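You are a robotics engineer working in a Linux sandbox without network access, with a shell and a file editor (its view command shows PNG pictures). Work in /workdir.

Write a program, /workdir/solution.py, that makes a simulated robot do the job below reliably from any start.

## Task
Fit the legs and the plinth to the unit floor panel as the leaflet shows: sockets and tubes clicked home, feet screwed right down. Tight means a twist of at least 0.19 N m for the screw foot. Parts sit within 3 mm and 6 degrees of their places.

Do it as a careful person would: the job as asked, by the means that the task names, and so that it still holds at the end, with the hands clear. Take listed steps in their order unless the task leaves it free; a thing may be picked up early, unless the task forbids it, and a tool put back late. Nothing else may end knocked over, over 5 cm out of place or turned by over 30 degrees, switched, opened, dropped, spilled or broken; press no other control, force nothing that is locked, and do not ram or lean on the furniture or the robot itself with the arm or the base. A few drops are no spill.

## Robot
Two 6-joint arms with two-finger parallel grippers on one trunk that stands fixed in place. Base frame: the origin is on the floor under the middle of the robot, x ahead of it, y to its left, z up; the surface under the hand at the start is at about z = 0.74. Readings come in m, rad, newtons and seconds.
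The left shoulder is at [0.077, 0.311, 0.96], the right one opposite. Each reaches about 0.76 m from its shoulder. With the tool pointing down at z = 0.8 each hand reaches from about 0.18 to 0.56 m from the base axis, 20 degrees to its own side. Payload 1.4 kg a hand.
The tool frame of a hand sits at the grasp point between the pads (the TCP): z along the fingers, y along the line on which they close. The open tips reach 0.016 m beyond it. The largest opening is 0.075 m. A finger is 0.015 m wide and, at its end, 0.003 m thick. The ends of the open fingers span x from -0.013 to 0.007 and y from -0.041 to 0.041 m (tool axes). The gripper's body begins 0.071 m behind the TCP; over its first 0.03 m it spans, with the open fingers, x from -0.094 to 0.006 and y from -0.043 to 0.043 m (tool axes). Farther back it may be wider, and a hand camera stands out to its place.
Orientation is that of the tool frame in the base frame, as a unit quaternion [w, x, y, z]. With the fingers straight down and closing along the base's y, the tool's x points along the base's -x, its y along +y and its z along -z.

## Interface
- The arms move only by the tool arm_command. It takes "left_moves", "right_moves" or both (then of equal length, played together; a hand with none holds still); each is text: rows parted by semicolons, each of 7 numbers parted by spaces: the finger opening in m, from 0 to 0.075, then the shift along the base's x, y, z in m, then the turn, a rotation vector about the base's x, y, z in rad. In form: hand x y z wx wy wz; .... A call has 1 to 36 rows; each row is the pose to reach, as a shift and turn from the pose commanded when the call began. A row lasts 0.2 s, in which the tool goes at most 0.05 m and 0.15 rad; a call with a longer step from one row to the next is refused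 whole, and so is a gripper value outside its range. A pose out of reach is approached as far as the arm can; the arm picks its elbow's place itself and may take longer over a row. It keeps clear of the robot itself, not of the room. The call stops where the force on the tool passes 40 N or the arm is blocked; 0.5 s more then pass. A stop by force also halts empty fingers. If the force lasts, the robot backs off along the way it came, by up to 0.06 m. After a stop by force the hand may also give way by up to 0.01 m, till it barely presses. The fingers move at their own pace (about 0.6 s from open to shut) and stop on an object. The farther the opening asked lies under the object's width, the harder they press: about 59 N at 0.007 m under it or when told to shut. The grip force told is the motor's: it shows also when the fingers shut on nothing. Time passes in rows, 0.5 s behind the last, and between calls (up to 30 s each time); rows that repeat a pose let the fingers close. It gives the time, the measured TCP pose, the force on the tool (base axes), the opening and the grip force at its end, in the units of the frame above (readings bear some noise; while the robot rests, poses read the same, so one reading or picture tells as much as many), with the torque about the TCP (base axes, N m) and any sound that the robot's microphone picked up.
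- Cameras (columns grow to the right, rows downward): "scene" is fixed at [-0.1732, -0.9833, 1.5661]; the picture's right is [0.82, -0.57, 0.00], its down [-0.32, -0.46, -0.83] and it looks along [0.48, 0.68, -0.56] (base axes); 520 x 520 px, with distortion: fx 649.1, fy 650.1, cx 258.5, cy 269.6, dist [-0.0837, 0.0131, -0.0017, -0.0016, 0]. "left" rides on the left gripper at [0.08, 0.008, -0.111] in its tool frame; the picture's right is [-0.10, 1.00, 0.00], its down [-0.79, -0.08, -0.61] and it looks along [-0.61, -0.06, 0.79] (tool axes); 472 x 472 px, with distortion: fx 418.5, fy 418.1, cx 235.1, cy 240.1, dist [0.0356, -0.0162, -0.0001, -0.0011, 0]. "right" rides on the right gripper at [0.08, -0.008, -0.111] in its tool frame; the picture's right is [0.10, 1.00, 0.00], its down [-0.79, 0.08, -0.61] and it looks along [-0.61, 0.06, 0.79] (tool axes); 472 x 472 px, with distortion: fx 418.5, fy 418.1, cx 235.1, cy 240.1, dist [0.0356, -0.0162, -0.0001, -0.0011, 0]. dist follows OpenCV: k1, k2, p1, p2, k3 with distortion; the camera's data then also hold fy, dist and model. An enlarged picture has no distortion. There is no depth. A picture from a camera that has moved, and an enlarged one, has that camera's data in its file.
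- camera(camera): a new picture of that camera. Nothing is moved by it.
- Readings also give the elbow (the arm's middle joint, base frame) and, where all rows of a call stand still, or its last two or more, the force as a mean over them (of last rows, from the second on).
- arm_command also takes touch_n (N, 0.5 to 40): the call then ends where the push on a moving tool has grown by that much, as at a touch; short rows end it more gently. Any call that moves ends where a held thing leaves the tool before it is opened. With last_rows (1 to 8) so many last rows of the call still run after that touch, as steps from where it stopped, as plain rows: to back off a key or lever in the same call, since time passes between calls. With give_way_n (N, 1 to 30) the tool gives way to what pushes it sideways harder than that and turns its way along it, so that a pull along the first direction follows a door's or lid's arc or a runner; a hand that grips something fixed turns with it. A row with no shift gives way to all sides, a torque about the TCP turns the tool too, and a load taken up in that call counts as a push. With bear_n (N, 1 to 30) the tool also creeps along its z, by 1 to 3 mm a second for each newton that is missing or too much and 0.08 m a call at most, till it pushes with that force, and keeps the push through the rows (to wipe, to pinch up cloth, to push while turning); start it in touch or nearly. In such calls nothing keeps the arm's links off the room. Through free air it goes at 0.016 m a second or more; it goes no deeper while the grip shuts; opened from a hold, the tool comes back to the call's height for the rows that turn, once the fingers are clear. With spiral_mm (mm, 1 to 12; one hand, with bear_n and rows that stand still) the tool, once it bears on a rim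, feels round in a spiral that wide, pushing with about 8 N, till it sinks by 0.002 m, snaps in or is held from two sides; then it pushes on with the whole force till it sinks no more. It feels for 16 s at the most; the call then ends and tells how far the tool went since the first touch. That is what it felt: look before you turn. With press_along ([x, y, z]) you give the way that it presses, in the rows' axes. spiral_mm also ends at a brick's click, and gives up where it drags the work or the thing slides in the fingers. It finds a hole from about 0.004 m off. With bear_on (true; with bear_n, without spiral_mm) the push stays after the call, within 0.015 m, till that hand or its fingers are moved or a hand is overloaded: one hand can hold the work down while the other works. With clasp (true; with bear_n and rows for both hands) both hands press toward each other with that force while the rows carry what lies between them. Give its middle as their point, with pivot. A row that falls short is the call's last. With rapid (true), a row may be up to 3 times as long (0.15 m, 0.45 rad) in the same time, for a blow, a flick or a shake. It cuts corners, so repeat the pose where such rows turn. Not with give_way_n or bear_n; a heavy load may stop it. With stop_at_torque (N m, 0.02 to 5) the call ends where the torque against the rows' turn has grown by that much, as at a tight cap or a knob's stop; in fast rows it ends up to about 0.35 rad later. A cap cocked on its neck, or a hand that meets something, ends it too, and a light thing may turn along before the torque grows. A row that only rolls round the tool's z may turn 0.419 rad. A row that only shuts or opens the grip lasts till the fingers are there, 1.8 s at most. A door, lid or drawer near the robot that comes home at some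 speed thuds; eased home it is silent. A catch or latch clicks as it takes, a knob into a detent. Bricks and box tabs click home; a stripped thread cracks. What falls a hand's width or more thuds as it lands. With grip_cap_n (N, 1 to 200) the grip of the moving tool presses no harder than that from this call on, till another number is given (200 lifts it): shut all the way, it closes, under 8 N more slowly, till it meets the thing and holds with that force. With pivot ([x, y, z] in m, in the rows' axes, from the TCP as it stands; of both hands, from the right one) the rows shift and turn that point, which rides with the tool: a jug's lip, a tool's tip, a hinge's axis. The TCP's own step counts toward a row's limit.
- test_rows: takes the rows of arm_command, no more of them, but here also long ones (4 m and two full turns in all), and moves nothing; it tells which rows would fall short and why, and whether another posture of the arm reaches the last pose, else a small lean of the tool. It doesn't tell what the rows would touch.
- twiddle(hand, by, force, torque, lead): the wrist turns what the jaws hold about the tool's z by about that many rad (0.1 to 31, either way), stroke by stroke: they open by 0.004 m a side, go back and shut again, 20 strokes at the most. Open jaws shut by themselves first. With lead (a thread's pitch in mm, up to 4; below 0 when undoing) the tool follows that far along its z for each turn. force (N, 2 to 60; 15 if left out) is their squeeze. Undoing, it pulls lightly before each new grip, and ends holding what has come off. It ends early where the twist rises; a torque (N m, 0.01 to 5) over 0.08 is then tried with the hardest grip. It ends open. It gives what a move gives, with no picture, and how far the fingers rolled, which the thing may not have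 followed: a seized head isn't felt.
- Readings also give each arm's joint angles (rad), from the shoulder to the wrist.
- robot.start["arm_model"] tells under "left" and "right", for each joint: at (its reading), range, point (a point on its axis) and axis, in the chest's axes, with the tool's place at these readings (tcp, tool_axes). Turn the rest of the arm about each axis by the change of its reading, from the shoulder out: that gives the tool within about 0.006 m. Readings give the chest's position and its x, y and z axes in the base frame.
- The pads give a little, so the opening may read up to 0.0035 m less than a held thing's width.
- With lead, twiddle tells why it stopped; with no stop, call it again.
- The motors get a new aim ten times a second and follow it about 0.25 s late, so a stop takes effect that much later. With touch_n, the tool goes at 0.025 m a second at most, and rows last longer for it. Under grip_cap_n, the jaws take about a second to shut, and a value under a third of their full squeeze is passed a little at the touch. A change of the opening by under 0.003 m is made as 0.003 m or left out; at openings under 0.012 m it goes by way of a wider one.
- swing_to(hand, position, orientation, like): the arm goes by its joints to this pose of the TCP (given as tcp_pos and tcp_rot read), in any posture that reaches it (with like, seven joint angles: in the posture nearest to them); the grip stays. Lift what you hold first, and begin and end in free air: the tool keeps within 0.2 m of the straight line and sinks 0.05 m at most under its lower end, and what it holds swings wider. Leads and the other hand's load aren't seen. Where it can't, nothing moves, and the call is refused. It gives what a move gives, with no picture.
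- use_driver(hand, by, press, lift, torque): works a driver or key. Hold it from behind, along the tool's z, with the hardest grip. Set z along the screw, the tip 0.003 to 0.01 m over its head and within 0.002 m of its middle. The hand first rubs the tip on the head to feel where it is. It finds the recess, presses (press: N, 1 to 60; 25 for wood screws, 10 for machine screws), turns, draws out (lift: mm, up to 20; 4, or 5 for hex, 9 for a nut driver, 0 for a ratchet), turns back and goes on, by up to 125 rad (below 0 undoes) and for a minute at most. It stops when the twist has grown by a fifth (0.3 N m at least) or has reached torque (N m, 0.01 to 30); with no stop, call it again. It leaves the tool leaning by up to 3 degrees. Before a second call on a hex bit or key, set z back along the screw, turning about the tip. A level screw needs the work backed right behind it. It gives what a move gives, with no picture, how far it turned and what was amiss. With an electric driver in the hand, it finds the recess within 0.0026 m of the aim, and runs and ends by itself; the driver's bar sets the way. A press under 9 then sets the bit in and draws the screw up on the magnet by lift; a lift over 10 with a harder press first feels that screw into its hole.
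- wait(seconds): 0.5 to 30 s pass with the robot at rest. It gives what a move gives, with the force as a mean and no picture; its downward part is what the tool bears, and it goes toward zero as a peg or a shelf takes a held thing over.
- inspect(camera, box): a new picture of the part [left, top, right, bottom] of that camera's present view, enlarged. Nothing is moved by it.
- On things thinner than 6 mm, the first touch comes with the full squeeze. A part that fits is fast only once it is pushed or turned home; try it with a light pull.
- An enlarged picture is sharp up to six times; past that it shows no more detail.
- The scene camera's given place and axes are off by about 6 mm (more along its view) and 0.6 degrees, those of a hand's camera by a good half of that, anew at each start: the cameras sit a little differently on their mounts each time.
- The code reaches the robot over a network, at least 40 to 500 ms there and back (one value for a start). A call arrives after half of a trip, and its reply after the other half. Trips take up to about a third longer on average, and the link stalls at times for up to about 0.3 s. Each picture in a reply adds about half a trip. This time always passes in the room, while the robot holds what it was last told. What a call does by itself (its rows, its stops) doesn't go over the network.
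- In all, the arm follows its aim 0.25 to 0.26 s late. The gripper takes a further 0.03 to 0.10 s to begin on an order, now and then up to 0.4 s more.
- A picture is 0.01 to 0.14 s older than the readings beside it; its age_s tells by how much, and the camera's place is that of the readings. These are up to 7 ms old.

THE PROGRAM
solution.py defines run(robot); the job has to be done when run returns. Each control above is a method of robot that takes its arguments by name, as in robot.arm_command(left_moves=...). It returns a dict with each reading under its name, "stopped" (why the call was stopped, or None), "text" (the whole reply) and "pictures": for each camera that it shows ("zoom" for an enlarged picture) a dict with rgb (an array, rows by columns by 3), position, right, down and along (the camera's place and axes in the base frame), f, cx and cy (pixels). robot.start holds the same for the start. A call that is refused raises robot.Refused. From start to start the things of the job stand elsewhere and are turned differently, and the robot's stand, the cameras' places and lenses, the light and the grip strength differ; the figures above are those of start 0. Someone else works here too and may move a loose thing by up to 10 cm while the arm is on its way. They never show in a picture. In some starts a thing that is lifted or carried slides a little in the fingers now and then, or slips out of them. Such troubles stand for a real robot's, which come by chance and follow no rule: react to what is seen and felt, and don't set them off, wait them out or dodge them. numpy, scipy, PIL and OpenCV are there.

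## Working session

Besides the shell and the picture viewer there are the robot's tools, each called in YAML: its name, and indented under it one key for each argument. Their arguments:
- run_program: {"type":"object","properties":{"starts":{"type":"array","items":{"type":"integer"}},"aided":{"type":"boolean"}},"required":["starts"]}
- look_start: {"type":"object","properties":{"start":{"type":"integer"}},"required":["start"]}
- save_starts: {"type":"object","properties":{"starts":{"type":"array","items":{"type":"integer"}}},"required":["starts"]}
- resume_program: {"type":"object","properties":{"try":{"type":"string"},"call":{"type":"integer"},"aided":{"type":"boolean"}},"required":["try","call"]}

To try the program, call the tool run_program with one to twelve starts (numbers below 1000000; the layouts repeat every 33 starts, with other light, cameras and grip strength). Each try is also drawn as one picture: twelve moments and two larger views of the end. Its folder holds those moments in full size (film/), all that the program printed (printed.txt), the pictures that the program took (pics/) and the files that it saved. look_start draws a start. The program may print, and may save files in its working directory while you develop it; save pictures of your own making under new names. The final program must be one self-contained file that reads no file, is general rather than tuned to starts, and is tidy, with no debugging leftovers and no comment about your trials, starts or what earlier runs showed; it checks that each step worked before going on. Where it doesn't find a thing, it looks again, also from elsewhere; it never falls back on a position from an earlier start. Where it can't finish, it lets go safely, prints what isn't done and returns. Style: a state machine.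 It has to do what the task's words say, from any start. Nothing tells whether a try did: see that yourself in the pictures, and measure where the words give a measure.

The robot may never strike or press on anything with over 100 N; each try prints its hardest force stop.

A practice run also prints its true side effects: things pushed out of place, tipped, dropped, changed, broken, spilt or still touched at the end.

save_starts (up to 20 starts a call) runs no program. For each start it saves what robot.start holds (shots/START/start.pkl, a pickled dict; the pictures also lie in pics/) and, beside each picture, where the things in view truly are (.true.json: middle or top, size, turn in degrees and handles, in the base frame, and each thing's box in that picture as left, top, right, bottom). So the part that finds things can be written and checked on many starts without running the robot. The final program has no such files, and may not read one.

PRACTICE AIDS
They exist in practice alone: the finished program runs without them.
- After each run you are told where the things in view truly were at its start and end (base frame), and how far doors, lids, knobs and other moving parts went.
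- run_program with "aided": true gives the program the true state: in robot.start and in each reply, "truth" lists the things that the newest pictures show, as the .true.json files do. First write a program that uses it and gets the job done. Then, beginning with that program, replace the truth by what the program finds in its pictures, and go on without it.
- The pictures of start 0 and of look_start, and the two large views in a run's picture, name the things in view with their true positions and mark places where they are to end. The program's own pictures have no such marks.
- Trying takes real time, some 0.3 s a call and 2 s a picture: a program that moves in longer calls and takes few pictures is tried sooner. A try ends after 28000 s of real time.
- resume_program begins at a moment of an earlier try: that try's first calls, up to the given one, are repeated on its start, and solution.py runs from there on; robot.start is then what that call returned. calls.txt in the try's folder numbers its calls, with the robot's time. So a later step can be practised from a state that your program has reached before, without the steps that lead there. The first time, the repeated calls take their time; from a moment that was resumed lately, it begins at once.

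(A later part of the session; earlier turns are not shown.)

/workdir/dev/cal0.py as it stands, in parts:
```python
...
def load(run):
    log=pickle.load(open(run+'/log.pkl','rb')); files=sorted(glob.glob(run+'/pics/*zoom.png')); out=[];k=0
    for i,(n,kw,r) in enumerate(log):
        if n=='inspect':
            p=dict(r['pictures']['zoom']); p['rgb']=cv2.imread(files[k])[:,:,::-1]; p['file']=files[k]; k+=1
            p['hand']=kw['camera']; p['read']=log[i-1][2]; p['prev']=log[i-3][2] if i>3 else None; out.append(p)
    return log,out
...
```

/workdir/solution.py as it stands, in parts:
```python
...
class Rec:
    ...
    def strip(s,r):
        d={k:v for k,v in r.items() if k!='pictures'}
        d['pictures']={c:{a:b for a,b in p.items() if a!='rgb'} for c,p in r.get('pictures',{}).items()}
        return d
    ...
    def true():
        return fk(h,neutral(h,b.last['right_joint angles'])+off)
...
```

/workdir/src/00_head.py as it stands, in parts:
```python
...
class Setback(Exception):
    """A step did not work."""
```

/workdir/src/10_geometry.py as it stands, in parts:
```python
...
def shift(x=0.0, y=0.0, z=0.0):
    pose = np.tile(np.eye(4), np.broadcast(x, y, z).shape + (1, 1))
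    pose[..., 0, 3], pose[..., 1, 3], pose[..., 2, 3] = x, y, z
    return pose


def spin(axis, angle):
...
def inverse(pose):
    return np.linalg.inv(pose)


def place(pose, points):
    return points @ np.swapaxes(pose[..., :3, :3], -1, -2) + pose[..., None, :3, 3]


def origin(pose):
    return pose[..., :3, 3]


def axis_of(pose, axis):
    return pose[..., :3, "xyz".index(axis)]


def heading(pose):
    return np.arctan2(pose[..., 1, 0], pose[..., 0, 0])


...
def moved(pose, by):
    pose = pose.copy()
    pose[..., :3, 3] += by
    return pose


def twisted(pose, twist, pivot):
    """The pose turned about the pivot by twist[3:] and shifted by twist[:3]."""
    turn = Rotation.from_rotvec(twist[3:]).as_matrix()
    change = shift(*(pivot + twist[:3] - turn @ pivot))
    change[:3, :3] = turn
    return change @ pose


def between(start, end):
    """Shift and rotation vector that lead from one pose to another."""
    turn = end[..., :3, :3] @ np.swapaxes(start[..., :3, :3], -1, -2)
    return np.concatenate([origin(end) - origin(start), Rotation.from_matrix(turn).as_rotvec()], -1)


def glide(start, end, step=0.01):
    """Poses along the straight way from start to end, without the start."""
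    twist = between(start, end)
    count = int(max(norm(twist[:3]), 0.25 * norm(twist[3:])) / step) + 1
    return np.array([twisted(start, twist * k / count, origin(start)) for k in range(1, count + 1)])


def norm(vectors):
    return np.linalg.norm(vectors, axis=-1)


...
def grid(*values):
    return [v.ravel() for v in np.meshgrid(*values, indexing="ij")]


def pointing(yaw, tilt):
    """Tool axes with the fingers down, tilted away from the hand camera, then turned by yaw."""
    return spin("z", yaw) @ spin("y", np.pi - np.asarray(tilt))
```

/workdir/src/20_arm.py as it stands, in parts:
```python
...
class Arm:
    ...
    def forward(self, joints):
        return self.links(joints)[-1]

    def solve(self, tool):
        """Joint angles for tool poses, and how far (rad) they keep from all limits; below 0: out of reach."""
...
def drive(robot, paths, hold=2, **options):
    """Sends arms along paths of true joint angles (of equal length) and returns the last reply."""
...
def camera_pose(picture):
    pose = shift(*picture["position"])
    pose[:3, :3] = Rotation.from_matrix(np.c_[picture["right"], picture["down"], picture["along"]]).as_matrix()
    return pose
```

View /tmp/a.png

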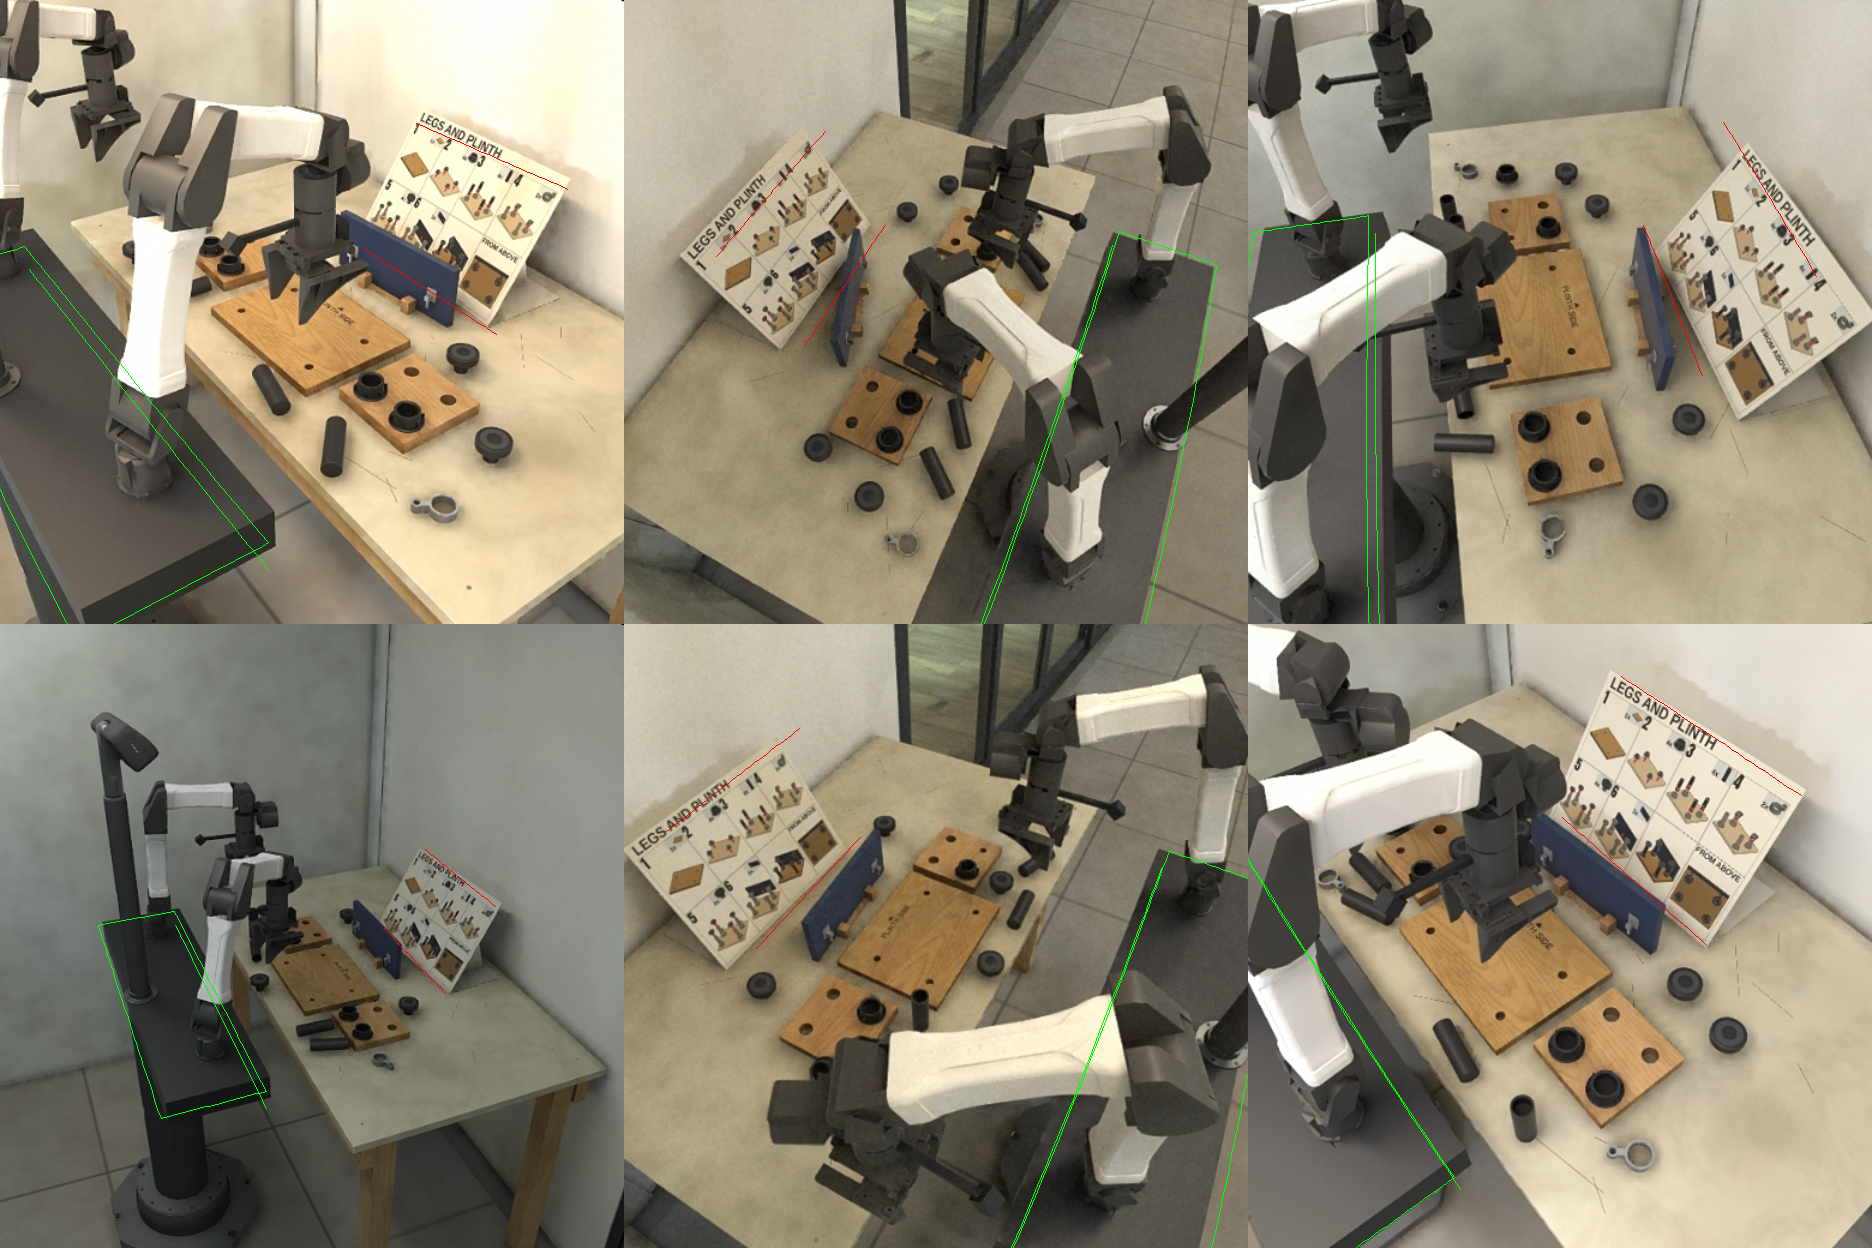

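```bash
cd /workdir/src
cat > 30_things.py <<'E'
# ---------------------------------------------------------------- the things, as sets of convex pieces

class Piece:
    """A box, or an upright cylinder, in the frame of its thing; given in mm."""

    def __init__(self, xs, ys, zs, is_round=False):
        bounds = np.array([xs, ys, zs]) / 1000
        self.centre, self.half, self.is_round = bounds.mean(1), np.abs(bounds[:, 1] - bounds[:, 0]) / 2, is_round
        around = np.arange(40) * np.pi / 20
        base = np.c_[np.cos(around), np.sin(around)] if is_round else [(1, 1), (1, -1), (-1, -1), (-1, 1)]
        self.corners = self.centre + self.half * np.array([(x, y, z) for z in (-1, 1) for x, y in base])

    def distance(self, points):
        offset = np.abs(points - self.centre)
        if self.is_round:
            beyond = np.stack([norm(offset[..., :2]) - self.half[0], offset[..., 2] - self.half[2]], -1)
        else:
            beyond = offset - self.half
        return norm(np.maximum(beyond, 0)) + np.minimum(beyond.max(-1), 0)


def cylinder(radius, low, high, x=0, y=0):
    return Piece((x - radius, x + radius), (y - radius, y + radius), (low, high), True)


class Kind:
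    def __init__(self, name, tone, pieces):
        self.name, self.tone, self.pieces = name, tone, pieces
        self.corners = np.vstack([piece.corners for piece in pieces])
        self.middle = (self.corners.min(0) + self.corners.max(0)) / 2
        self.radius = norm(self.corners - self.middle).max()
        self.skin = np.vstack([piece.corners[::5 if piece.is_round else 1] for piece in pieces])


class Thing:
    def __init__(self, kind, pose):
        self.kind, self.pose = kind, pose

    @property
    def middle(self):
        return place(self.pose, self.kind.middle[None])[0]


# Panel: origin in the middle of its top, y to the plinth side. Socket: origin under the flange. Tube: origin at the
# closed end. Foot: origin at the end of the thread. Clip: origin under the ring, y to the eye. Plinth: origin in the
# middle of its lower edge, pins toward -y.
HOLES = np.array([(-0.105, 0.048, 0), (0.105, 0.048, 0), (-0.105, -0.075, 0), (0.105, -0.075, 0)])
HOLE_RADIUS = 0.0075
PANEL = Kind("panel", "wood", [Piece((-150, 150), (-115, 115), (-18, 0))])
HOLDER = Kind("holder", "wood", [Piece((-80, 80), (-80, 80), (-22, 0))])
SOCKET = Kind("socket", "black", [cylinder(7, -12, 0), cylinder(28, 0, 4), cylinder(21, 4, 24)])
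TUBE = Kind("tube", "black", [cylinder(16, 0, 100)])
FOOT = Kind("foot", "black", [cylinder(11, 0, 16), cylinder(16, 16, 24), cylinder(27.5, 24, 40)])
CLIP = Kind("clip", "grey", [cylinder(21, 0, 16), cylinder(8, 0, 16, y=36), Piece((-4, 4), (20, 30), (0, 16))])
PLINTH = Kind("plinth", "navy", [Piece((-150, 150), (-8, 8), (0, 120))])
PLATFORM = Kind("platform", None, [Piece((-110, 165), (-425, 425), (700, 835)), cylinder(35, 830, 1600, x=-70),
                                   cylinder(55, 830, 1000, 60, -300), cylinder(55, 830, 1000, 60, 300)])
UNSEEN = Kind("unseen things", None, [Piece((150, 1100), (-800, 800), (700, 885)),
                                      Piece((640, 1100), (-800, 800), (700, 1100))])
E
cat > 40_vision.py <<'E'
# ---------------------------------------------------------------- pictures

FINGER = np.array([(0.005, 0.0, 0.0165), (-0.011, 0.0, 0.0165), (0.005, 0.004, 0.0165), (-0.011, 0.004, 0.0165),
                   (0.008, 0.0, -0.071), (-0.066, 0.0, -0.071), (0.008, 0.02, -0.071), (-0.066, 0.02, -0.071)])
PALM = Piece((-94, 10), (-70, 70), (-101, -66)).corners


class View:
    """An undistorted picture with its camera's true pose; for a hand camera also what the hand hides."""

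    def __init__(self, picture, arm=None, cast=0.3):
        self.rgb = cv2.GaussianBlur(np.ascontiguousarray(picture["rgb"][..., :3]), (0, 0), 0.7)
        self.focal, self.centre = picture["f"], np.array([picture["cx"], picture["cy"]])
        self.size = np.array(self.rgb.shape[1::-1])
        self.white = np.percentile(self.rgb[::4, ::4, :2].mean(-1), 90)
        self.pose, self.arm, self.cast = camera_pose(picture), arm, cast
        if arm:
            self.read = arm.solve(self.pose @ inverse(arm.given_mount))[0]
            self.lag, self.width = arm.lag.copy(), arm.width
            self.aim()

    def aim(self):
        self.tool = self.arm.forward(self.arm.true(self.read, self.lag))
        self.pose = self.tool @ self.arm.mount

    def project(self, points):
        seen = (points - origin(self.pose)) @ self.pose[:3, :3]
        return self.centre + self.focal * seen[..., :2] / np.maximum(seen[..., 2:], 0.01)

    def ground(self, pixels, height):
        rays = np.c_[(pixels - self.centre) / self.focal, np.ones(len(pixels))] @ self.pose[:3, :3].T
        return origin(self.pose) + rays * (height - self.pose[2, 3]) / np.minimum(rays[:, 2:], -0.01)

    def sample(self, pixels, image=None, outside=0):
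        image, pixels = self.rgb if image is None else image, pixels.astype(np.float32)
        return cv2.remap(image, pixels[..., 0], pixels[..., 1], cv2.INTER_LINEAR, borderValue=outside)

    def tones(self, rgb):
        """Brightness (the table has about 1) and warmth (the table has about 0, wood 0.45) of colours."""
        rgb = rgb.astype(np.float32)
        return (rgb[..., 0] + rgb[..., 1]) / (2 * self.white), np.log((rgb[..., 0] + 3) / (rgb[..., 2] + 3)) - self.cast

    def paint(self, mask, corners):
        hull = cv2.convexHull(np.clip(self.project(corners), -2e4, 2e4).astype(np.float32))
        cv2.fillConvexPoly(mask, np.round(hull * 16).astype(np.int32), 255, shift=4)

    def silhouette(self, things):
        mask = np.zeros(self.rgb.shape[:2], np.uint8)
        for thing in things:
            if (thing.middle - origin(self.pose)) @ axis_of(self.pose, "z") > 0.03:
                for piece in thing.kind.pieces:
                    self.paint(mask, place(thing.pose, piece.corners))
        return mask

    def hidden(self, things=(), margin=4):
        """Where the hand, or one of the things, covers the picture."""
        mask = self.silhouette(things)
        if self.arm:
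            finger = FINGER + (0, self.width / 2, 0)
            for corners in (finger, finger * (1, -1, 1), PALM):
                self.paint(mask, place(self.tool, corners))
        return cv2.dilate(mask, np.ones((2 * margin + 1,) * 2, np.uint8))

    def outline(self, kind, pose, spacing=4):
        """Points (thing's frame) on the silhouette, their outward normals in the picture, and the edges' tones."""
        if kind.tone == "wood":
            return self.board_outline(kind, pose)
        points, normals = [], []
        for piece in kind.pieces:
            pixels = self.project(place(pose, piece.corners))
            ring = cv2.convexHull(pixels.astype(np.float32), clockwise=False, returnPoints=False)[:, 0]
            ring = np.append(ring, ring[0])
            sides = np.diff(pixels[ring], axis=0)
            run = np.append(0, np.cumsum(norm(sides)))
            marks = np.arange(spacing / 2, run[-1], max(spacing, run[-1] / 160))
            points.append(np.array([np.interp(marks, run, column) for column in piece.corners[ring].T]).T)
            sides = sides[np.searchsorted(run, marks) - 1]
            normals.append(sides[:, ::-1] * (1, -1) / norm(sides)[:, None])
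        points, normals = np.vstack(points), np.vstack(normals)
        beside = self.project(place(pose, points)) + 2.5 * normals
        free = self.sample(beside[None], self.silhouette([Thing(kind, pose)]), 255)[0] == 0
        return points[free], normals[free], np.full(free.sum(), kind.tone)

    def board_outline(self, kind, pose):
        """The top edges of a wooden board, and the rims of the panel's holes."""
        half, eye = kind.pieces[0].half, place(inverse(pose), origin(self.pose)[None])[0]
        points, along, outward, tones = [], [], [], []
        for axis, sign in itertools.product((0, 1), (1, -1)):
            out, run = sign * np.eye(3)[axis], np.eye(3)[1 - axis]
            beyond = eye @ out - half[axis]
            banded = kind is PANEL and out[1] > 0
            if banded or not 0 < beyond < 0.03:
                points += list(out * half + np.linspace(-0.96, 0.96, 40)[:, None] * run * half)
                along, outward = along + [run] * 40, outward + [out] * 40
                tones += ["crease" if banded or beyond > 0 else "wood"] * 40
        for hole, angle in itertools.product(HOLES if kind is PANEL else (), np.arange(20) * np.pi / 10):
            spoke = np.array([np.cos(angle), np.sin(angle), 0])
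            points.append(hole + HOLE_RADIUS * spoke)
            along, outward, tones = along + [np.cross(UP, spoke)], outward + [-spoke], tones + ["hole"]
        points = np.array(points)
        pixels, ahead, outside = (self.project(place(pose, points + 1e-4 * np.array(step))) for step in (0, along, outward))
        normals = (ahead - pixels)[:, ::-1] * (1, -1)
        normals *= (np.sign(np.sum((outside - pixels) * normals, 1)) / (norm(normals) + 1e-12))[:, None]
        return points, normals, np.array(tones)

    def edges(self, pixels, normals, tones, reach, hidden):
        """How far along each normal an edge of that tone lies, and whether there is one within reach."""
        pitch = max(0.5, reach / 20)
        steps = pitch * np.arange(-int(reach / pitch) - 7, int(reach / pitch) + 8)
        lines = pixels[:, None] + steps[:, None] * normals[:, None]
        light, warmth = self.tones(self.sample(lines))
        covered = self.sample(lines, hidden, 255) > 0
        tint = light * (1 - np.exp(-warmth))
        light_in, warm_in, light_out, warm_out = light[:, :-12], warmth[:, :-12], light[:, 12:], warmth[:, 12:]
        styles = {"black": (-light, (light_in < 0.5) & (warm_in < 0.15) & (light_out > 1.3 * light_in), 0.04),
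                  "wood": (tint, (warm_in > 0.25) & (warm_out < warm_in - 0.15) & (light_out > 0.4), 0.04),
                  "crease": (light, warm_in > 0.25, 0.05),
                  "hole": (light, (warm_in > 0.25) & (reach <= 8), 0.05),
                  "grey": (-tint, (warm_in < -0.07) & (warm_out > warm_in + 0.07), 0.015),
                  "navy": (-light, (warm_in < -0.55) & (warm_out > warm_in + 0.2), 0.02)}
        score, least = np.zeros(light_in.shape), np.zeros(len(pixels))
        for tone in set(tones):
            signal, likely, faintest = styles[tone]
            rows = tones == tone
            score[rows], least[rows] = ((signal[:, 4:-8] - signal[:, 8:-4]) * likely)[rows], faintest
        score[covered[:, :-12] | covered[:, 12:] | covered[:, 6:-6]] = 0
        steps, rows = steps[6:-6], np.arange(len(pixels))
        best = np.argmax(score * np.exp(-0.5 * (steps / reach) ** 2), 1).clip(1, len(steps) - 2)
        before, peak, after = score[rows, best - 1], score[rows, best], score[rows, best + 1]
        fine = np.clip(0.5 * (before - after) / np.minimum(before - 2 * peak + after, -1e-9), -1, 1)
        offsets = steps[best] + pitch * fine
        return offsets, (peak > least) & (np.abs(offsets) < reach), ~covered[:, len(steps) // 2 + 6]


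class Fit:
    """The pose at which a thing's outline lies on the edges in some views.

    spread: how far the start pose may be off, as shifts along and turns about the base's axes at the pivot.
    """

    def __init__(self, views, kind, start, spread, reaches=(12, 6, 3, 2), others=(), pivot=None):
        pivot = Thing(kind, start).middle if pivot is None else pivot
        spread, twist = np.array(spread, float), np.zeros(6)
        masks = [view.hidden(others) for view in views]
        self.pose, self.matched, self.share, self.information = start, 0, 0.0, np.zeros((6, 6))
        for reach in reaches:
            slopes, misses, shown = [np.zeros((0, 6))], [np.zeros(0)], 0
            for view, mask in zip(views, masks):
                points, normals, tones = view.outline(kind, self.pose)
                if len(points):
                    points = place(self.pose, points)
                    offsets, found, visible = view.edges(view.project(points), normals, tones, reach, mask)
                    slopes.append(self.slopes(view, points, normals, pivot + twist[:3])[found])
                    misses.append(offsets[found])
                    shown += visible.sum()
            slopes, misses, step = np.vstack(slopes) * spread, np.concatenate(misses), np.zeros(6)
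            scale = 0.3 + reach / 6
            for _ in range(4):
                weights = 0.25 / (scale ** 2 + (misses - slopes @ step) ** 2)
                normal = slopes.T @ (slopes * weights[:, None])
                step = np.linalg.solve(normal + np.eye(6), slopes.T @ (weights * misses) - twist / (spread + 1e-12))
            self.pose = twisted(self.pose, step * spread, pivot + twist[:3])
            twist += step * spread
            self.matched = int(np.sum(np.abs(misses - slopes @ step) < 1.2))
            self.share, self.shown = self.matched / max(shown, 20), shown
            self.information = normal / (np.outer(spread, spread) + 1e-24)
            self.doubt = np.sqrt(np.diag(np.linalg.inv(normal + np.eye(6)))) * spread

    @staticmethod
    def slopes(view, points, normals, pivot):
        """How far the points move along their normals in the picture, for each part of a twist."""
        seen = (points - origin(view.pose)) @ view.pose[:3, :3]
        push = np.c_[normals, -np.sum(normals * seen[:, :2], 1) / seen[:, 2]] * view.focal / seen[:, 2:]
        push = push @ view.pose[:3, :3].T
        return np.c_[push, np.cross(points - pivot, push)]


class Map:
    """The table top as a raster, onto which views are laid."""

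    def __init__(self, cell):
        self.cell = cell
        self.xs, self.ys = np.arange(0.15, 0.9, cell), np.arange(-0.75, 0.75, cell)

    def lay(self, view, height, things=()):
        """Brightness, warmth and what is in sight, as they would be if everything lay at that height."""
        pixels = view.project(np.stack(np.meshgrid(self.xs, self.ys, height, indexing="ij"), -1)[:, :, 0])
        return (*view.tones(view.sample(pixels)), view.sample(pixels, view.hidden(things), 255) == 0)

    def match(self, evidence, half, turns):
        """Score and pose of the rectangle that has most evidence inside and least around it."""
        count = int((norm(half) + 0.02) / self.cell)
        x, y = np.meshgrid(*[self.cell * np.arange(-count, count + 1)] * 2, indexing="ij")
        best = (-np.inf, None)
        for turn in turns:
            beyond = np.maximum(np.abs(x * np.cos(turn) + y * np.sin(turn)) - half[0],
                                np.abs(y * np.cos(turn) - x * np.sin(turn)) - half[1])
            inside, rim = beyond < 0, (beyond > 0) & (beyond < 0.015)
            stencil = (0.7 * inside / inside.sum() - 0.3 * rim / rim.sum()).astype(np.float32)
            scores = cv2.filter2D(evidence.astype(np.float32), -1, stencil, borderType=cv2.BORDER_CONSTANT)
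            i, j = np.unravel_index(np.argmax(scores), scores.shape)
            if scores[i, j] > best[0]:
                best = (scores[i, j], shift(self.xs[i], self.ys[j]) @ spin("z", turn))
        return best

    def wood(self, views, height, things=()):
        """From 1 where the views show wood to -1 where they show bare table."""
        total, count = 0.0, 0.01
        for view in views:
            light, warmth, seen = self.lay(view, height, things)
            telling = seen & (light > 0.35) & (warmth > -0.12)
            total, count = total + telling * np.clip((warmth - 0.22) * 8, -1, 1), count + telling
        return total / count


def colour_cast(views):
    """How warm the bare table looks to the camera of these views."""
    table, tones = Map(0.008), []
    for view in views:
        light, warmth, seen = table.lay(view, TABLE)
        seen &= (np.abs(table.xs - 0.5) < 0.16)[:, None] & (np.abs(table.ys) < 0.5) & (light > 0.55)
        tones.append(warmth[seen] + view.cast)
    tones = np.concatenate(tones)
    levels = np.arange(-0.3, 0.9, 0.01)
    near = [np.mean(np.abs(tones[:, None] - levels - above) < within, 0) for above, within in ((0, 0.04), (0.47, 0.12))]
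    return float(levels[np.argmax(near[0] * (near[1] + 0.02))])
E
cat > 50_planner.py <<'E'
# ---------------------------------------------------------------- keeping clear

def hand_balls(opening):
    """Balls (x, y, z, radius in the tool's frame) that cover the fingers, the gripper and its camera."""
    back, across = grid([0, 0.08, 0.17, 0.28, 0.42, 0.58, 0.76, 0.93], [0, 0.5, 1])
    radius = 0.0018 + 0.007 * back
    finger = np.c_[0.006 - radius - across * (0.018 + 0.054 * back - 2 * radius), opening / 2 + radius,
                   0.0142 - 0.085 * back, radius]
    x, y = grid([-0.08, -0.056, -0.032, -0.008], [-0.031, 0, 0.031])
    body = np.c_[x, y, np.full(12, -0.084), np.full(12, 0.016)]
    rest = [(-0.044, 0, -0.125, 0.04), (-0.044, 0, -0.165, 0.04), (0.092, 0, -0.126, 0.027),
            (0.055, 0, -0.132, 0.012), (0.02, 0, -0.138, 0.012)]
    return np.vstack([finger, finger * (1, -1, 1, 1), body, rest])


def arm_balls(links):
    """Centres of balls along the wrist and forearm."""
    elbow, joint, wrist = (origin(links[k]) for k in (2, 3, 4))
    return np.stack([(joint + wrist) / 2, joint, (2 * joint + elbow) / 3, (joint + 2 * elbow) / 3, elbow], -2)


def room_around(points, radii, things):
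    """The least distance of each set of balls from the table and the things."""
    least = np.minimum((points[..., 2] - radii).min(-1) - TABLE, 0.05)
    for thing in things:
        near = norm(points - thing.middle) - radii < thing.kind.radius + least[..., None]
        if near.any():
            local = place(inverse(thing.pose), points[near])
            gaps = np.full(near.shape, np.inf)
            gaps[near] = np.min([piece.distance(local) for piece in thing.kind.pieces], 0)
            least = np.minimum(least, (gaps - radii).min(-1))
    return least


def clearance(arm, joints, things, opening=None, load=None):
    """How far the arm, and the load (a thing in the tool's frame), keep from everything; 0.05 at most."""
    links = arm.links(joints)
    balls = hand_balls(arm.opening if opening is None else opening)
    if load:
        balls = np.vstack([balls, np.c_[place(load.pose, load.kind.skin), np.zeros(len(load.kind.skin))]])
    points = np.concatenate([place(links[-1], balls[:, :3]), arm_balls(links)], -2)
    return room_around(points, np.append(balls[:, 3], [0.045] * 5), things)


def arm_as_thing(arm):
    links = arm.links(arm.joints)
    centres = np.vstack([place(links[-1], np.array([(-0.02, 0, -0.04), (-0.04, 0, -0.13), (0.07, 0, -0.12)])),
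                         arm_balls(links)]) * 1000
    return Thing(Kind("other arm", None, [cylinder(65, z - 65, z + 65, x, y) for x, y, z in centres]), shift())


def joint_line(arm, corners, step=0.04):
    """Joint angles along straight pieces between the corners, without the first."""
    path = []
    for start, end in zip(corners[:-1], corners[1:]):
        tools = arm.forward(np.linspace(start, end, 6))
        steps = between(tools[:-1], tools[1:])
        count = int(5 * max(norm(steps[:, :3]).max(), 0.33 * norm(steps[:, 3:]).max()) / step) + 1
        path.append(np.linspace(start, end, count + 1)[1:])
    return np.vstack(path)


def route(arm, goal, things, margin=0.018):
    """A path of joint angles to the goal that keeps clear of the things, or None."""
    start = arm.joints
    ends = clearance(arm, np.array([start, goal]), things, load=arm.load)
    places = origin(arm.forward(np.array([start, goal])))

    def is_clear(corners):
        path = joint_line(arm, corners, 0.012)
        away = norm(origin(arm.forward(path))[:, None] - places)
        needed = np.minimum(margin, (ends - 0.002 + 0.15 * away).min(1))
        return np.all(clearance(arm, path, things, load=arm.load) > needed)

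    def raised(joints, by):
        """The hand that much higher, drawn in and tilted as far as it takes."""
        tool, outward = arm.forward(joints), spin("z", joints[0])
        for inward, tilt in sorted(itertools.product((0, 0.03, 0.07, 0.14), np.arange(0, 0.9, 0.15)),
                                   key=lambda pair: pair[0] + pair[1] / 4):
            twist = np.r_[by * UP - inward * axis_of(outward, "x"), -tilt * axis_of(outward, "y")]
            found, room = arm.solve(twisted(tool, twist, origin(tool)))
            if room > 0.02:
                return found
        return joints

    if is_clear([start, goal]):
        return joint_line(arm, [start, goal])
    rises = (0, 0.04, 0.08, 0.13, 0.19, 0.26)
    tops = [[raised(end, by) if by else end for by in rises] for end in (start, goal)]
    for i, j in sorted(itertools.product(range(len(rises)), repeat=2), key=sum)[1:]:
        if is_clear([start, tops[0][i], tops[1][j], goal]):
            return joint_line(arm, [start, tops[0][i], tops[1][j], goal])
    chance = np.random.default_rng(0)
    for _ in range(60):
        i, j = chance.integers(0, 4, 2)
        via = np.clip((tops[0][4] + tops[1][4]) / 2 + chance.normal(0, 0.35, 6), LOWEST + 0.15, HIGHEST - 0.15)
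        if is_clear([start, tops[0][i], via, tops[1][j], goal]):
            return joint_line(arm, [start, tops[0][i], via, tops[1][j], goal])
    return None


def viewpoints(arm, points, distances, things, count=1500, pixel=(0.0, -0.15), margin=0.03):
    """Free postures, drawn by lot, whose hand camera looks at one of the points."""
    chance = np.random.default_rng(1)
    aims = np.atleast_2d(points)[chance.integers(0, len(np.atleast_2d(points)), count)]
    bearing = np.arctan2(aims[:, 1] - arm.base[1], aims[:, 0] - arm.base[0])
    tools = (pointing(bearing + chance.uniform(-0.9, 0.9, count), chance.uniform(-0.5, 0.7, count))
             @ spin("z", chance.uniform(-1.3, 1.3, count)))
    cameras = tools @ arm.mount
    sights = cameras[:, :3, :3] @ np.append(pixel, 1)
    tools = moved(tools, aims - sights * chance.uniform(*distances, (count, 1)) - origin(cameras))
    joints, room = arm.solve(tools)
    joints = joints[room > 0.08]
    return joints[clearance(arm, joints, things, load=arm.load) > margin]
E
cat > 60_rig.py <<'E'
# ---------------------------------------------------------------- moving and looking

class Rig:
    """Both arms with their cameras, and what is known of the things around them."""

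    def __init__(self, robot):
        self.robot = robot
        self.arms = [Arm(name, robot.start) for name in ("right", "left")]
        self.casts = {"right": 0.3, "left": 0.3, "scene": 0.3}
        self.unseen = Thing(UNSEEN, shift())
        self.things = [Thing(PLATFORM, shift()), self.unseen]

    def other(self, arm):
        return self.arms[1 - self.arms.index(arm)]

    def obstacles(self, *left_out):
        return [thing for thing in self.things if thing not in left_out]

    def resting(self, arm):
        return np.array([1.15 * arm.side, -0.1, 0.15, 1.3, 0, 0])

    def park(self, arm):
        if np.abs(arm.joints - self.resting(arm)).max() > 0.2:
            self.travel(arm, self.resting(arm), hold=0, alone=False)

    def travel(self, arm, goal, hold=2, alone=True):
        """Goes to the joint angles through free air."""
        if alone:
            self.park(self.other(arm))
        for _ in range(3):
            path = route(arm, goal, self.things + [arm_as_thing(self.other(arm))])
            if path is None:
                raise Setback(f"no free way for the {arm.name} arm")
            if not drive(self.robot, {arm: path}, hold)["stopped"]:
                return
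        raise Setback(f"the {arm.name} arm was stopped on its way")

    def settle(self, arm, tool, within=0.0007):
        """Nudges the arm until the tool is at the pose."""
        for _ in range(3):
            miss = between(arm.tool, tool)
            if norm(miss[:3]) < within and norm(miss[3:]) < 12 * within:
                break
            drive(self.robot, {arm: arm.solve(tool)[0]})

    def look(self, arm=None, box=None):
        """A picture by the arm's camera, or by the scene camera."""
        name = arm.name if arm else "scene"
        rows, columns = self.robot.start["pictures"][name]["rgb"].shape[:2]
        reply = self.robot.inspect(camera=name, box=box or [0, 0, columns, rows])
        return View(reply["pictures"]["zoom"], arm, self.casts[name])

    def tour(self, arm, postures):
        """A picture from each posture, nearest first."""
        postures, views = list(postures), []
        while postures:
            goal = postures.pop(int(np.argmin([norm(joints - arm.joints) for joints in postures])))
            self.travel(arm, goal)
            views.append(self.look(arm))
        return views

    def balance(self, name, views):
        self.casts[name] = colour_cast(views)
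        for view in views:
            view.cast = self.casts[name]
E
cat > 65_calibration.py <<'E'
# ---------------------------------------------------------------- calibration on the panel

def varied(postures, count):
    """So many of the postures, as unlike each other as can be."""
    scaled = postures / (postures.std(0) + 1e-6)
    chosen = [int(np.argmin(norm(scaled - scaled.mean(0))))]
    while len(chosen) < min(count, len(postures)):
        chosen.append(int(np.argmax(norm(scaled[:, None] - scaled[chosen]).min(1))))
    return postures[chosen]


def sight_panel(view, panel, reaches):
    """The panel's pose as one view shows it."""
    return Fit([view], PANEL, panel, [0.015] * 3 + [0.05] * 3, reaches, pivot=origin(view.pose))


def rough_panel(view, panel):
    """The panel's pose in a view whose camera may point several degrees amiss."""
    light, warmth = view.tones(view.rgb[::4, ::4])
    evidence = np.clip((warmth - 0.22) * 8, -1, 1) * (light > 0.35) * (view.hidden()[::4, ::4] == 0)
    best = (-np.inf, panel)
    for roll in np.array([-5, 0, 5]) * DEG:
        rolled = twisted(panel, np.r_[0, 0, 0, roll * axis_of(view.pose, "z")], origin(view.pose))
        stencil = view.silhouette([Thing(PANEL, rolled)])[::4, ::4].astype(np.float32)
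        scores = cv2.matchTemplate(np.pad(evidence, 18).astype(np.float32), stencil, cv2.TM_CCORR)
        down, right = (np.array(np.unravel_index(np.argmax(scores), scores.shape)) - 18) * 4 / view.focal
        turn = right * axis_of(view.pose, "y") - down * axis_of(view.pose, "x")
        best = max(best, (scores.max(), twisted(rolled, np.r_[0, 0, 0, turn], origin(view.pose))), key=lambda b: b[0])
    return best[1]


def adjust(arms, sightings, panel):
    """Sets the arms' offsets, sag and camera mounts so that all sightings agree on one panel, and returns its pose."""
    spread = np.concatenate([[0.03] * 2 + [0.1]] + [np.r_[np.array([2, 2, 2, 2, 2, 2.5]) * DEG, [0.004] * 3,
                             [0.3 * DEG] * 3, np.array([0.03, 0.15, 0.3, 0.6]) * DEG]] * len(arms))
    usual_flex = np.array([0.05, 0.05, 1.0, 0.7]) * DEG
    noise = np.diag([0.001] * 3 + [0.003] * 3) ** 2
    batches = []
    for arm in arms:
        own = [(view, fit) for view, fit in sightings if view.arm is arm]
        whiten = [np.linalg.cholesky(np.linalg.inv(np.linalg.inv(fit.information + np.eye(6)) + noise)).T for _, fit in own]
        batches.append((np.array([view.read for view, _ in own]), np.array([view.lag for view, _ in own]),
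                        np.array([inverse(fit.pose) @ view.pose for view, fit in own]), np.array(whiten)))

    def apply(values):
        values = values * spread
        for arm, own in zip(arms, values[3:].reshape(len(arms), -1)):
            arm.offset, arm.flex[1:5] = own[:6], usual_flex + own[12:]
            arm.mount = twisted(arm.given_mount, own[6:12], origin(arm.given_mount))
        return twisted(panel, np.r_[values[:2], 0, 0, 0, values[2]], origin(panel))

    def misfits(values):
        pose = apply(values)
        return [np.einsum("kij,kj->ki", whiten, between(pose @ seen, arm.forward(arm.true(read, lag)) @ arm.mount))
                for arm, (read, lag, seen, whiten) in zip(arms, batches)]

    values, trust = np.zeros(len(spread)), np.ones(len(sightings))
    for _ in range(4):
        values = least_squares(lambda v: np.r_[(np.vstack(misfits(v)) * trust[:, None]).ravel(), v], values, max_nfev=4).x
        errors = norm(np.vstack(misfits(values)))
        trust = 1 / np.hypot(1, errors / max(4.0, np.median(errors)))**2
    return apply(values), errors


def calibrate(arms, views, panel):
    """Calibrates the arms on views of the panel. Returns its pose and the views that agree with it."""
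    sightings = []
    for view in views:
        rough = rough_panel(view, panel)
        sightings.append([sight_panel(view, rough @ spin("z", turn), (24, 16, 10, 8, 5, 3, 2)) for turn in (0, np.pi)])
    way = int(np.argmax(np.sum([[fit.matched for fit in pair] for pair in sightings], 0)))
    panel, fits = panel @ spin("z", way * np.pi), [pair[way] for pair in sightings]
    for _ in range(2):
        good = [(view, fit) for view, fit in zip(views, fits) if fit.matched > 60 and fit.share > 0.45]
        if min(sum(view.arm is arm for view, _ in good) for arm in arms) < 5:
            raise Setback("the panel was seen too seldom")
        panel, errors = adjust(arms, good, panel)
        for view in views:
            view.aim()
        fits = [sight_panel(view, panel, (10, 6, 3, 2)) for view in views]
    return panel, errors
E
cd ../dev; cat > harness.py <<'E'

# ================================================================ DEV HARNESS
import pickle, time, os, sys, traceback
np.set_printoptions(precision=4, suppress=True, linewidth=170)
class Spy:
    def __init__(s, robot):
        s.r = robot; s.start = robot.start; s.Refused = robot.Refused; s.log = []; s.truth = robot.start.get('truth'); s.clock = robot.start.get('clock', 0); s.n0 = 0; s.pics = 0
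    def __getattr__(s, name):
        if name.startswith('__'): raise AttributeError(name)
        def call(**kw):
            r = getattr(s.r, name)(**kw)
            d = {k: v for k, v in r.items() if k != 'pictures'}
            s.log.append((name, kw, d)); s.clock = r.get('clock', s.clock); s.reply = r
            if r.get('truth'): s.truth = r['truth']
            if r.get('stopped') or 'out of reach' in r['text'] or 'click' in r['text'] or 'thud' in r['text'] or 'crack' in r['text']:
                say('  !', name, r.get('stopped'), '|', ' '.join(l for l in r['text'].split('\n') if not l.startswith(('left_', 'right_', 'chest', 'clock')))[:300])
            return r
        return call
    @property
    def n(s): return s.n0 + len(s.log)
SPY = None
def say(*a):
    line = f'[{SPY.n} {SPY.clock:.0f}s] ' + ' '.join(f'{x:.4f}' if isinstance(x, (float, np.floating)) else str(x) for x in a)
    with open('trace.txt', 'a') as f: f.write(line + '\n')
class Pk(pickle.Pickler):
    def persistent_id(s, o):
        if isinstance(o, Spy): return ('spy',)
        if isinstance(o, type) and o.__name__ in globals() and globals()[o.__name__] is o: return ('g', o.__name__)
        if isinstance(o, Kind):
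            for k, v in globals().items():
                if v is o: return ('g', k)
class Un(pickle.Unpickler):
    def persistent_load(s, p): return SPY if p[0] == 'spy' else globals()[p[1]]
def dump(o, name):
    with open(name, 'wb') as f: Pk(f).dump(o)
def undump(name):
    with open(name, 'rb') as f: return Un(f).load()
def dev_run(robot, body):
    global SPY
    SPY = Spy(robot); t = time.process_time()
    try: body(SPY)
    except Exception: say(traceback.format_exc()); print(traceback.format_exc()[-600:])
    finally:
        pickle.dump(SPY.log, open('log.pkl', 'wb')); say('cpu', time.process_time() - t)
def true_things(truth, name): return [t for t in truth if name in t['name']]
E
cat > build.sh <<'E'
#!/bin/bash
# usage: build.sh experiment.py | final
cd /workdir
if [ "$1" = final ]; then python3 - <<'P'
import glob
open('solution.py','w').write('\n\n'.join(open(f).read() for f in sorted(glob.glob('src/*.py'))))
P
else (for f in src/*.py; do cat $f; echo; done; cat dev/harness.py; for f in "$@"; do cat dev/$f; done) > solution.py; fi
python3 -m py_compile solution.py
E
chmod +x build.sh
cat > lib.py <<'E'
import glob
for _f in sorted(glob.glob('/workdir/src/*.py'))+['/workdir/dev/harness.py']: exec(compile(open(_f).read(),_f,'exec'))
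def overlay(view,things,scale=1.0,colour=(0,255,0),hand=False,im=None):
    if im is None: im=cv2.resize(view.rgb[:,:,::-1],None,fx=scale,fy=scale,interpolation=cv2.INTER_CUBIC).copy()
    for t in things:
        if t.kind.tone is None or (t.middle-origin(view.pose))@axis_of(view.pose,'z')<.03: continue
        X,n,_=view.outline(t.kind,t.pose)
        if len(X):
            for u in (view.project(place(t.pose,X))+.5)*scale-.5:
                if np.abs(u).max()<5000: cv2.circle(im,tuple(np.round(u*4).astype(int).tolist()),3,colour,-1,cv2.LINE_AA,2)
    if hand:
        for c in cv2.findContours(view.hidden(margin=0),cv2.RETR_LIST,cv2.CHAIN_APPROX_SIMPLE)[0]: cv2.polylines(im,[((c+.5)*scale).astype(np.int32)],True,(0,0,255),1)
    return im
def sheet(ims,cols=4,out='/tmp/a.png'):
    h,w=ims[0].shape[:2]; ims=[cv2.resize(i,(w,h),interpolation=cv2.INTER_AREA) for i in ims]; ims+=[np.zeros_like(ims[0])]*(-len(ims)%cols)
    cv2.imwrite(out,np.vstack([np.hstack(ims[i:i+cols]) for i in range(0,len(ims),cols)]))
E
cat > x1.py <<'E'
def body(robot):
    rig = Rig(robot)
    for arm in rig.arms: rig.park(arm)
    scene = rig.look(); rig.balance('scene', [scene]); table = Map(0.004)
    score, pose = table.match(table.wood([scene], TABLE + 0.018), PANEL.pieces[0].half[:2], np.arange(0, 180, 3) * DEG)
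    panel = moved(pose, (TABLE + 0.018) * UP); tr = true_things(robot.truth, 'panel')[0]
    say('panel', score, origin(panel), heading(panel) / DEG, tr, rig.casts)
    views = []
    for arm in rig.arms:
        pts = origin(panel) + np.array([(x, y, 0) for x in (-0.03, 0.02) for y in (-0.05, 0, 0.05)])
        P = viewpoints(arm, pts, (0.26, 0.42), rig.things, 3000, margin=0.012); say(len(P))
        own = rig.tour(arm, varied(P, 14))
        rs = [(r, b) for b in (-30, 0, 30) for r in (0.26, 0.4)]
        S = []
        for r, b in rs:
            for tilt in np.arange(-0.4, 0.5, 0.05):
                T = shift(*arm.base[:2], 0.95) @ spin('z', b * DEG * arm.side) @ shift(r) @ pointing(0, tilt)
                j, room = arm.solve(T)
                if room > 0.08: S.append(j); say('survey', r, b, tilt); break
        own += rig.tour(arm, S)
        rig.balance(arm.name, own); views += own; say(arm.name, 'band', arm.band / DEG, rig.casts)
    rig.park(rig.arms[1])
    dump((rig, scene, views, panel, robot.truth, robot.start['truth']), 'cal.pkl')
    t = time.process_time(); panel, errors = calibrate(rig.arms, views, panel)
    say('cal', origin(panel), heading(panel) / DEG, errors.round(1), time.process_time() - t)
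    for arm in rig.arms: say(arm.offset / DEG, origin(arm.mount) - origin(arm.given_mount))
    rng = np.random.default_rng(0)
    for arm in rig.arms:
        T0 = shift(0.42, 0.2 * arm.side, 0.92) @ pointing(0, 0.3); rig.travel(arm, arm.solve(T0)[0])
        for k in range(8):
            T = twisted(T0, np.r_[rng.normal(0, 0.015, 3), rng.normal(0, 0.05, 3)], origin(T0)); out = []
            for i in range(3):
                drive(robot, {arm: arm.solve(glide(arm.tool, T, 0.02))[0]}); m = between(arm.tool, T); out.append(f'{norm(m[:3])*1e3:.1f}mm {norm(m[3:])/DEG:.2f}')
            say(arm.name, out, (arm.band / DEG).round(2))
def run(robot): dev_run(robot, body)
E
./build.sh x1.py
```

```text
(no output)
```

run_program:
  starts: [0,12,11]
  aided: true

```text
start 0: the program ran to its end; ended at 217 s after 136 calls; force stops 0; side effects: none; picture: runs/010_start0/film.png
truly, at the start (base frame, m): unit floor panel middle [0.501, -0.015, 0.749], turned -88.0 degrees; plinth clip middle [0.542, 0.445, 0.748], turned -51.0 degrees; plinth clip middle [0.399, -0.47, 0.748], turned 49.0 degrees; short navy plinth middle [0.702, -0.009, 0.805], turned -85.0 degrees; leg socket middle [0.483, 0.308, 0.768], turned -93.0 degrees; leg tube middle [0.37, 0.21, 0.756], turned 180.0 degrees; screw foot middle [0.657, 0.243, 0.76], turned 87.0 degrees; leg socket middle [0.472, -0.235, 0.768], turned -90.0 degrees; leg tube middle [0.346, -0.135, 0.756], turned -103.0 degrees; screw foot middle [0.539, -0.442, 0.76], turned -22.0 degrees; leg socket middle [0.479, 0.22, 0.768], turned -93.0 degrees; leg tube middle [0.369, 0.306, 0.756], turned -60.0 degrees; screw foot middle [0.35, 0.388, 0.76], turned -84.0 degrees; leg socket middle [0.472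, -0.323, 0.768], turned -90.0 degrees; leg tube middle [0.352, -0.299, 0.756], turned -131.0 degrees; screw foot middle [0.651, -0.26, 0.76], turned -146.0 degrees
truly, at the end (base frame, m): unit floor panel middle [0.501, -0.015, 0.749], turned -88.0 degrees; plinth clip middle [0.542, 0.445, 0.748], turned -51.0 degrees; plinth clip middle [0.399, -0.47, 0.748], turned 49.0 degrees; short navy plinth middle [0.702, -0.009, 0.805], turned -85.0 degrees; leg socket middle [0.483, 0.308, 0.768], turned -93.0 degrees; leg tube middle [0.37, 0.21, 0.756], turned 180.0 degrees; leg tube middle [0.346, -0.135, 0.756], turned -103.0 degrees; screw foot middle [0.539, -0.442, 0.76], turned -22.0 degrees; leg socket middle [0.479, 0.22, 0.768], turned -93.0 degrees; leg tube middle [0.369, 0.306, 0.756], turned -60.0 degrees; screw foot middle [0.35, 0.388, 0.76], turned -84.0 degrees; leg socket middle [0.472, -0.323, 0.768], turned -90.0 degrees; leg tube middle [0.352, -0.299, 0.756], turned -131.0 degrees; screw foot middle [0.651, -0.26, 0.76], turned -146.0 degrees; leg parts holder middle [0.525, 0.262, 0.751], turned -93.0 degrees

start 12: the program ran to its end; ended at 200 s after 136 calls; force stops 0; side effects: none; picture: runs/010_start12/film.png
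truly, at the start (base frame, m): unit floor panel middle [0.463, -0.045, 0.749], turned -6.0 degrees; plinth clip middle [0.496, -0.476, 0.748], turned 151.0 degrees; short navy plinth middle [0.672, -0.074, 0.805], turned -89.0 degrees; leg socket middle [0.495, 0.256, 0.768], turned -90.0 degrees; leg tube middle [0.366, 0.152, 0.756], turned 124.0 degrees; leg socket middle [0.481, -0.271, 0.768], turned -90.0 degrees; leg tube middle [0.388, -0.239, 0.756], turned -125.0 degrees; screw foot middle [0.569, -0.271, 0.766], turned -90.0 degrees; leg socket middle [0.494, 0.168, 0.768], turned -90.0 degrees; leg tube middle [0.383, 0.228, 0.756], turned 134.0 degrees; screw foot middle [0.738, 0.128, 0.76], turned 101.0 degrees; leg socket middle [0.378, -0.428, 0.758], turned -111.0 degrees; leg tube middle [0.386, -0.332, 0.79], turned -79.0 degrees; screw foot middle [0.681, -0.316, 0.76], turned 20.0 degrees; leg parts holder middle [0.539, 0.211, 0.751], turned -90.0 degrees; leg parts holder middle [0.525, -0.315, 0.751], turned -90.0 degrees
truly, at the end (base frame, m): unit floor panel middle [0.463, -0.045, 0.749], turned -6.0 degrees; plinth clip middle [0.351, 0.398, 0.748], turned 27.0 degrees; plinth clip middle [0.496, -0.476, 0.748], turned 151.0 degrees; short navy plinth middle [0.672, -0.074, 0.805], turned -89.0 degrees; leg socket middle [0.495, 0.256, 0.768], turned -90.0 degrees; leg tube middle [0.366, 0.152, 0.756], turned 124.0 degrees; screw foot middle [0.442, 0.369, 0.76], turned 0.0 degrees; leg socket middle [0.481, -0.271, 0.768], turned -90.0 degrees; leg tube middle [0.388, -0.239, 0.756], turned -125.0 degrees; screw foot middle [0.569, -0.271, 0.766], turned -90.0 degrees; leg socket middle [0.494, 0.168, 0.768], turned -90.0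 degrees; leg tube middle [0.383, 0.228, 0.756], turned 134.0 degrees; screw foot middle [0.738, 0.128, 0.76], turned 101.0 degrees; leg socket middle [0.378, -0.428, 0.758], turned -111.0 degrees; leg tube middle [0.386, -0.332, 0.79], turned -79.0 degrees; screw foot middle [0.681, -0.316, 0.76], turned 20.0 degrees

start 11: the program ran to its end; ended at 164 s after 85 calls; force stops 0; side effects: none; picture: runs/010_start11/film.png
truly, at the start (base frame, m): unit floor panel middle [0.407, -0.161, 0.749], turned -91.0 degrees; plinth clip middle [0.331, 0.275, 0.748], turned -173.0 degrees; plinth clip middle [0.261, -0.587, 0.748], turned 156.0 degrees; short navy plinth middle [0.646, -0.17, 0.805], turned -90.0 degrees; leg socket middle [0.457, 0.29, 0.758], turned -60.0 degrees; leg tube middle [0.291, 0.067, 0.79], turned -104.0 degrees; screw foot middle [0.361, 0.151, 0.76], turned -46.0 degrees; leg socket middle [0.431, -0.371, 0.768], turned -90.0 degrees; leg tube middle [0.352, -0.397, 0.79], turned -96.0 degrees; screw foot middle [0.588, -0.357, 0.76], turned 19.0 degrees; leg socket middle [0.431, 0.071, 0.768], turned -90.0 degrees; leg tube middle [0.297, 0.169, 0.756], turned 139.0 degrees; screw foot middle [0.623, 0.068, 0.76], turned 124.0 degrees; leg socket middle [0.351, -0.589, 0.758], turned 156.0 degrees; leg tube middle [0.289, -0.418, 0.756], turned -66.0 degrees; screw foot middle [0.663, -0.513, 0.76], turned -165.0 degrees
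truly, at the end (base frame, m): unit floor panel middle [0.407, -0.161, 0.749], turned -91.0 degrees; plinth clip middle [0.331, 0.275, 0.748], turned -173.0 degrees; plinth clip middle [0.261, -0.587, 0.748], turned 156.0 degrees; short navy plinth middle [0.646, -0.17, 0.805], turned -90.0 degrees; leg socket middle [0.457, 0.29, 0.758], turned -60.0 degrees; leg tube middle [0.291, 0.067, 0.79], turned -104.0 degrees; screw foot middle [0.361, 0.151, 0.76], turned -46.0 degrees; leg socket middle [0.431, -0.371, 0.768], turned -90.0 degrees; leg tube middle [0.352, -0.397, 0.79], turned -96.0 degrees; screw foot middle [0.588, -0.357, 0.76], turned 19.0 degrees; leg socket middle [0.431, 0.071, 0.768], turned -90.0 degrees; leg tube middle [0.297, 0.169, 0.756], turned 139.0 degrees; screw foot middle [0.623, 0.068, 0.76], turned 124.0 degrees; leg socket middle [0.351, -0.589, 0.758], turned 156.0 degrees; leg tube middle [0.289, -0.418, 0.756], turned -66.0 degrees; screw foot middle [0.663, -0.513, 0.76], turned -165.0 degrees
Traceback (most recent call last):
  File "solution.py", line 850, in dev_run
    try: body(SPY)
         ~~~~^^^^^
  File "solution.py", line 878, in body
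    t = time.process_time(); panel, errors = calibrate(rig.arms, views, panel)
                                             ~~~~~~~~~^^^^^^^^^^^^^^^^^^^^^^^^
  File "solution.py", line 803, in calibrate
    raise Setback("the panel was seen too seldom")
<run_path>.Setback: the panel was seen too seldom
```

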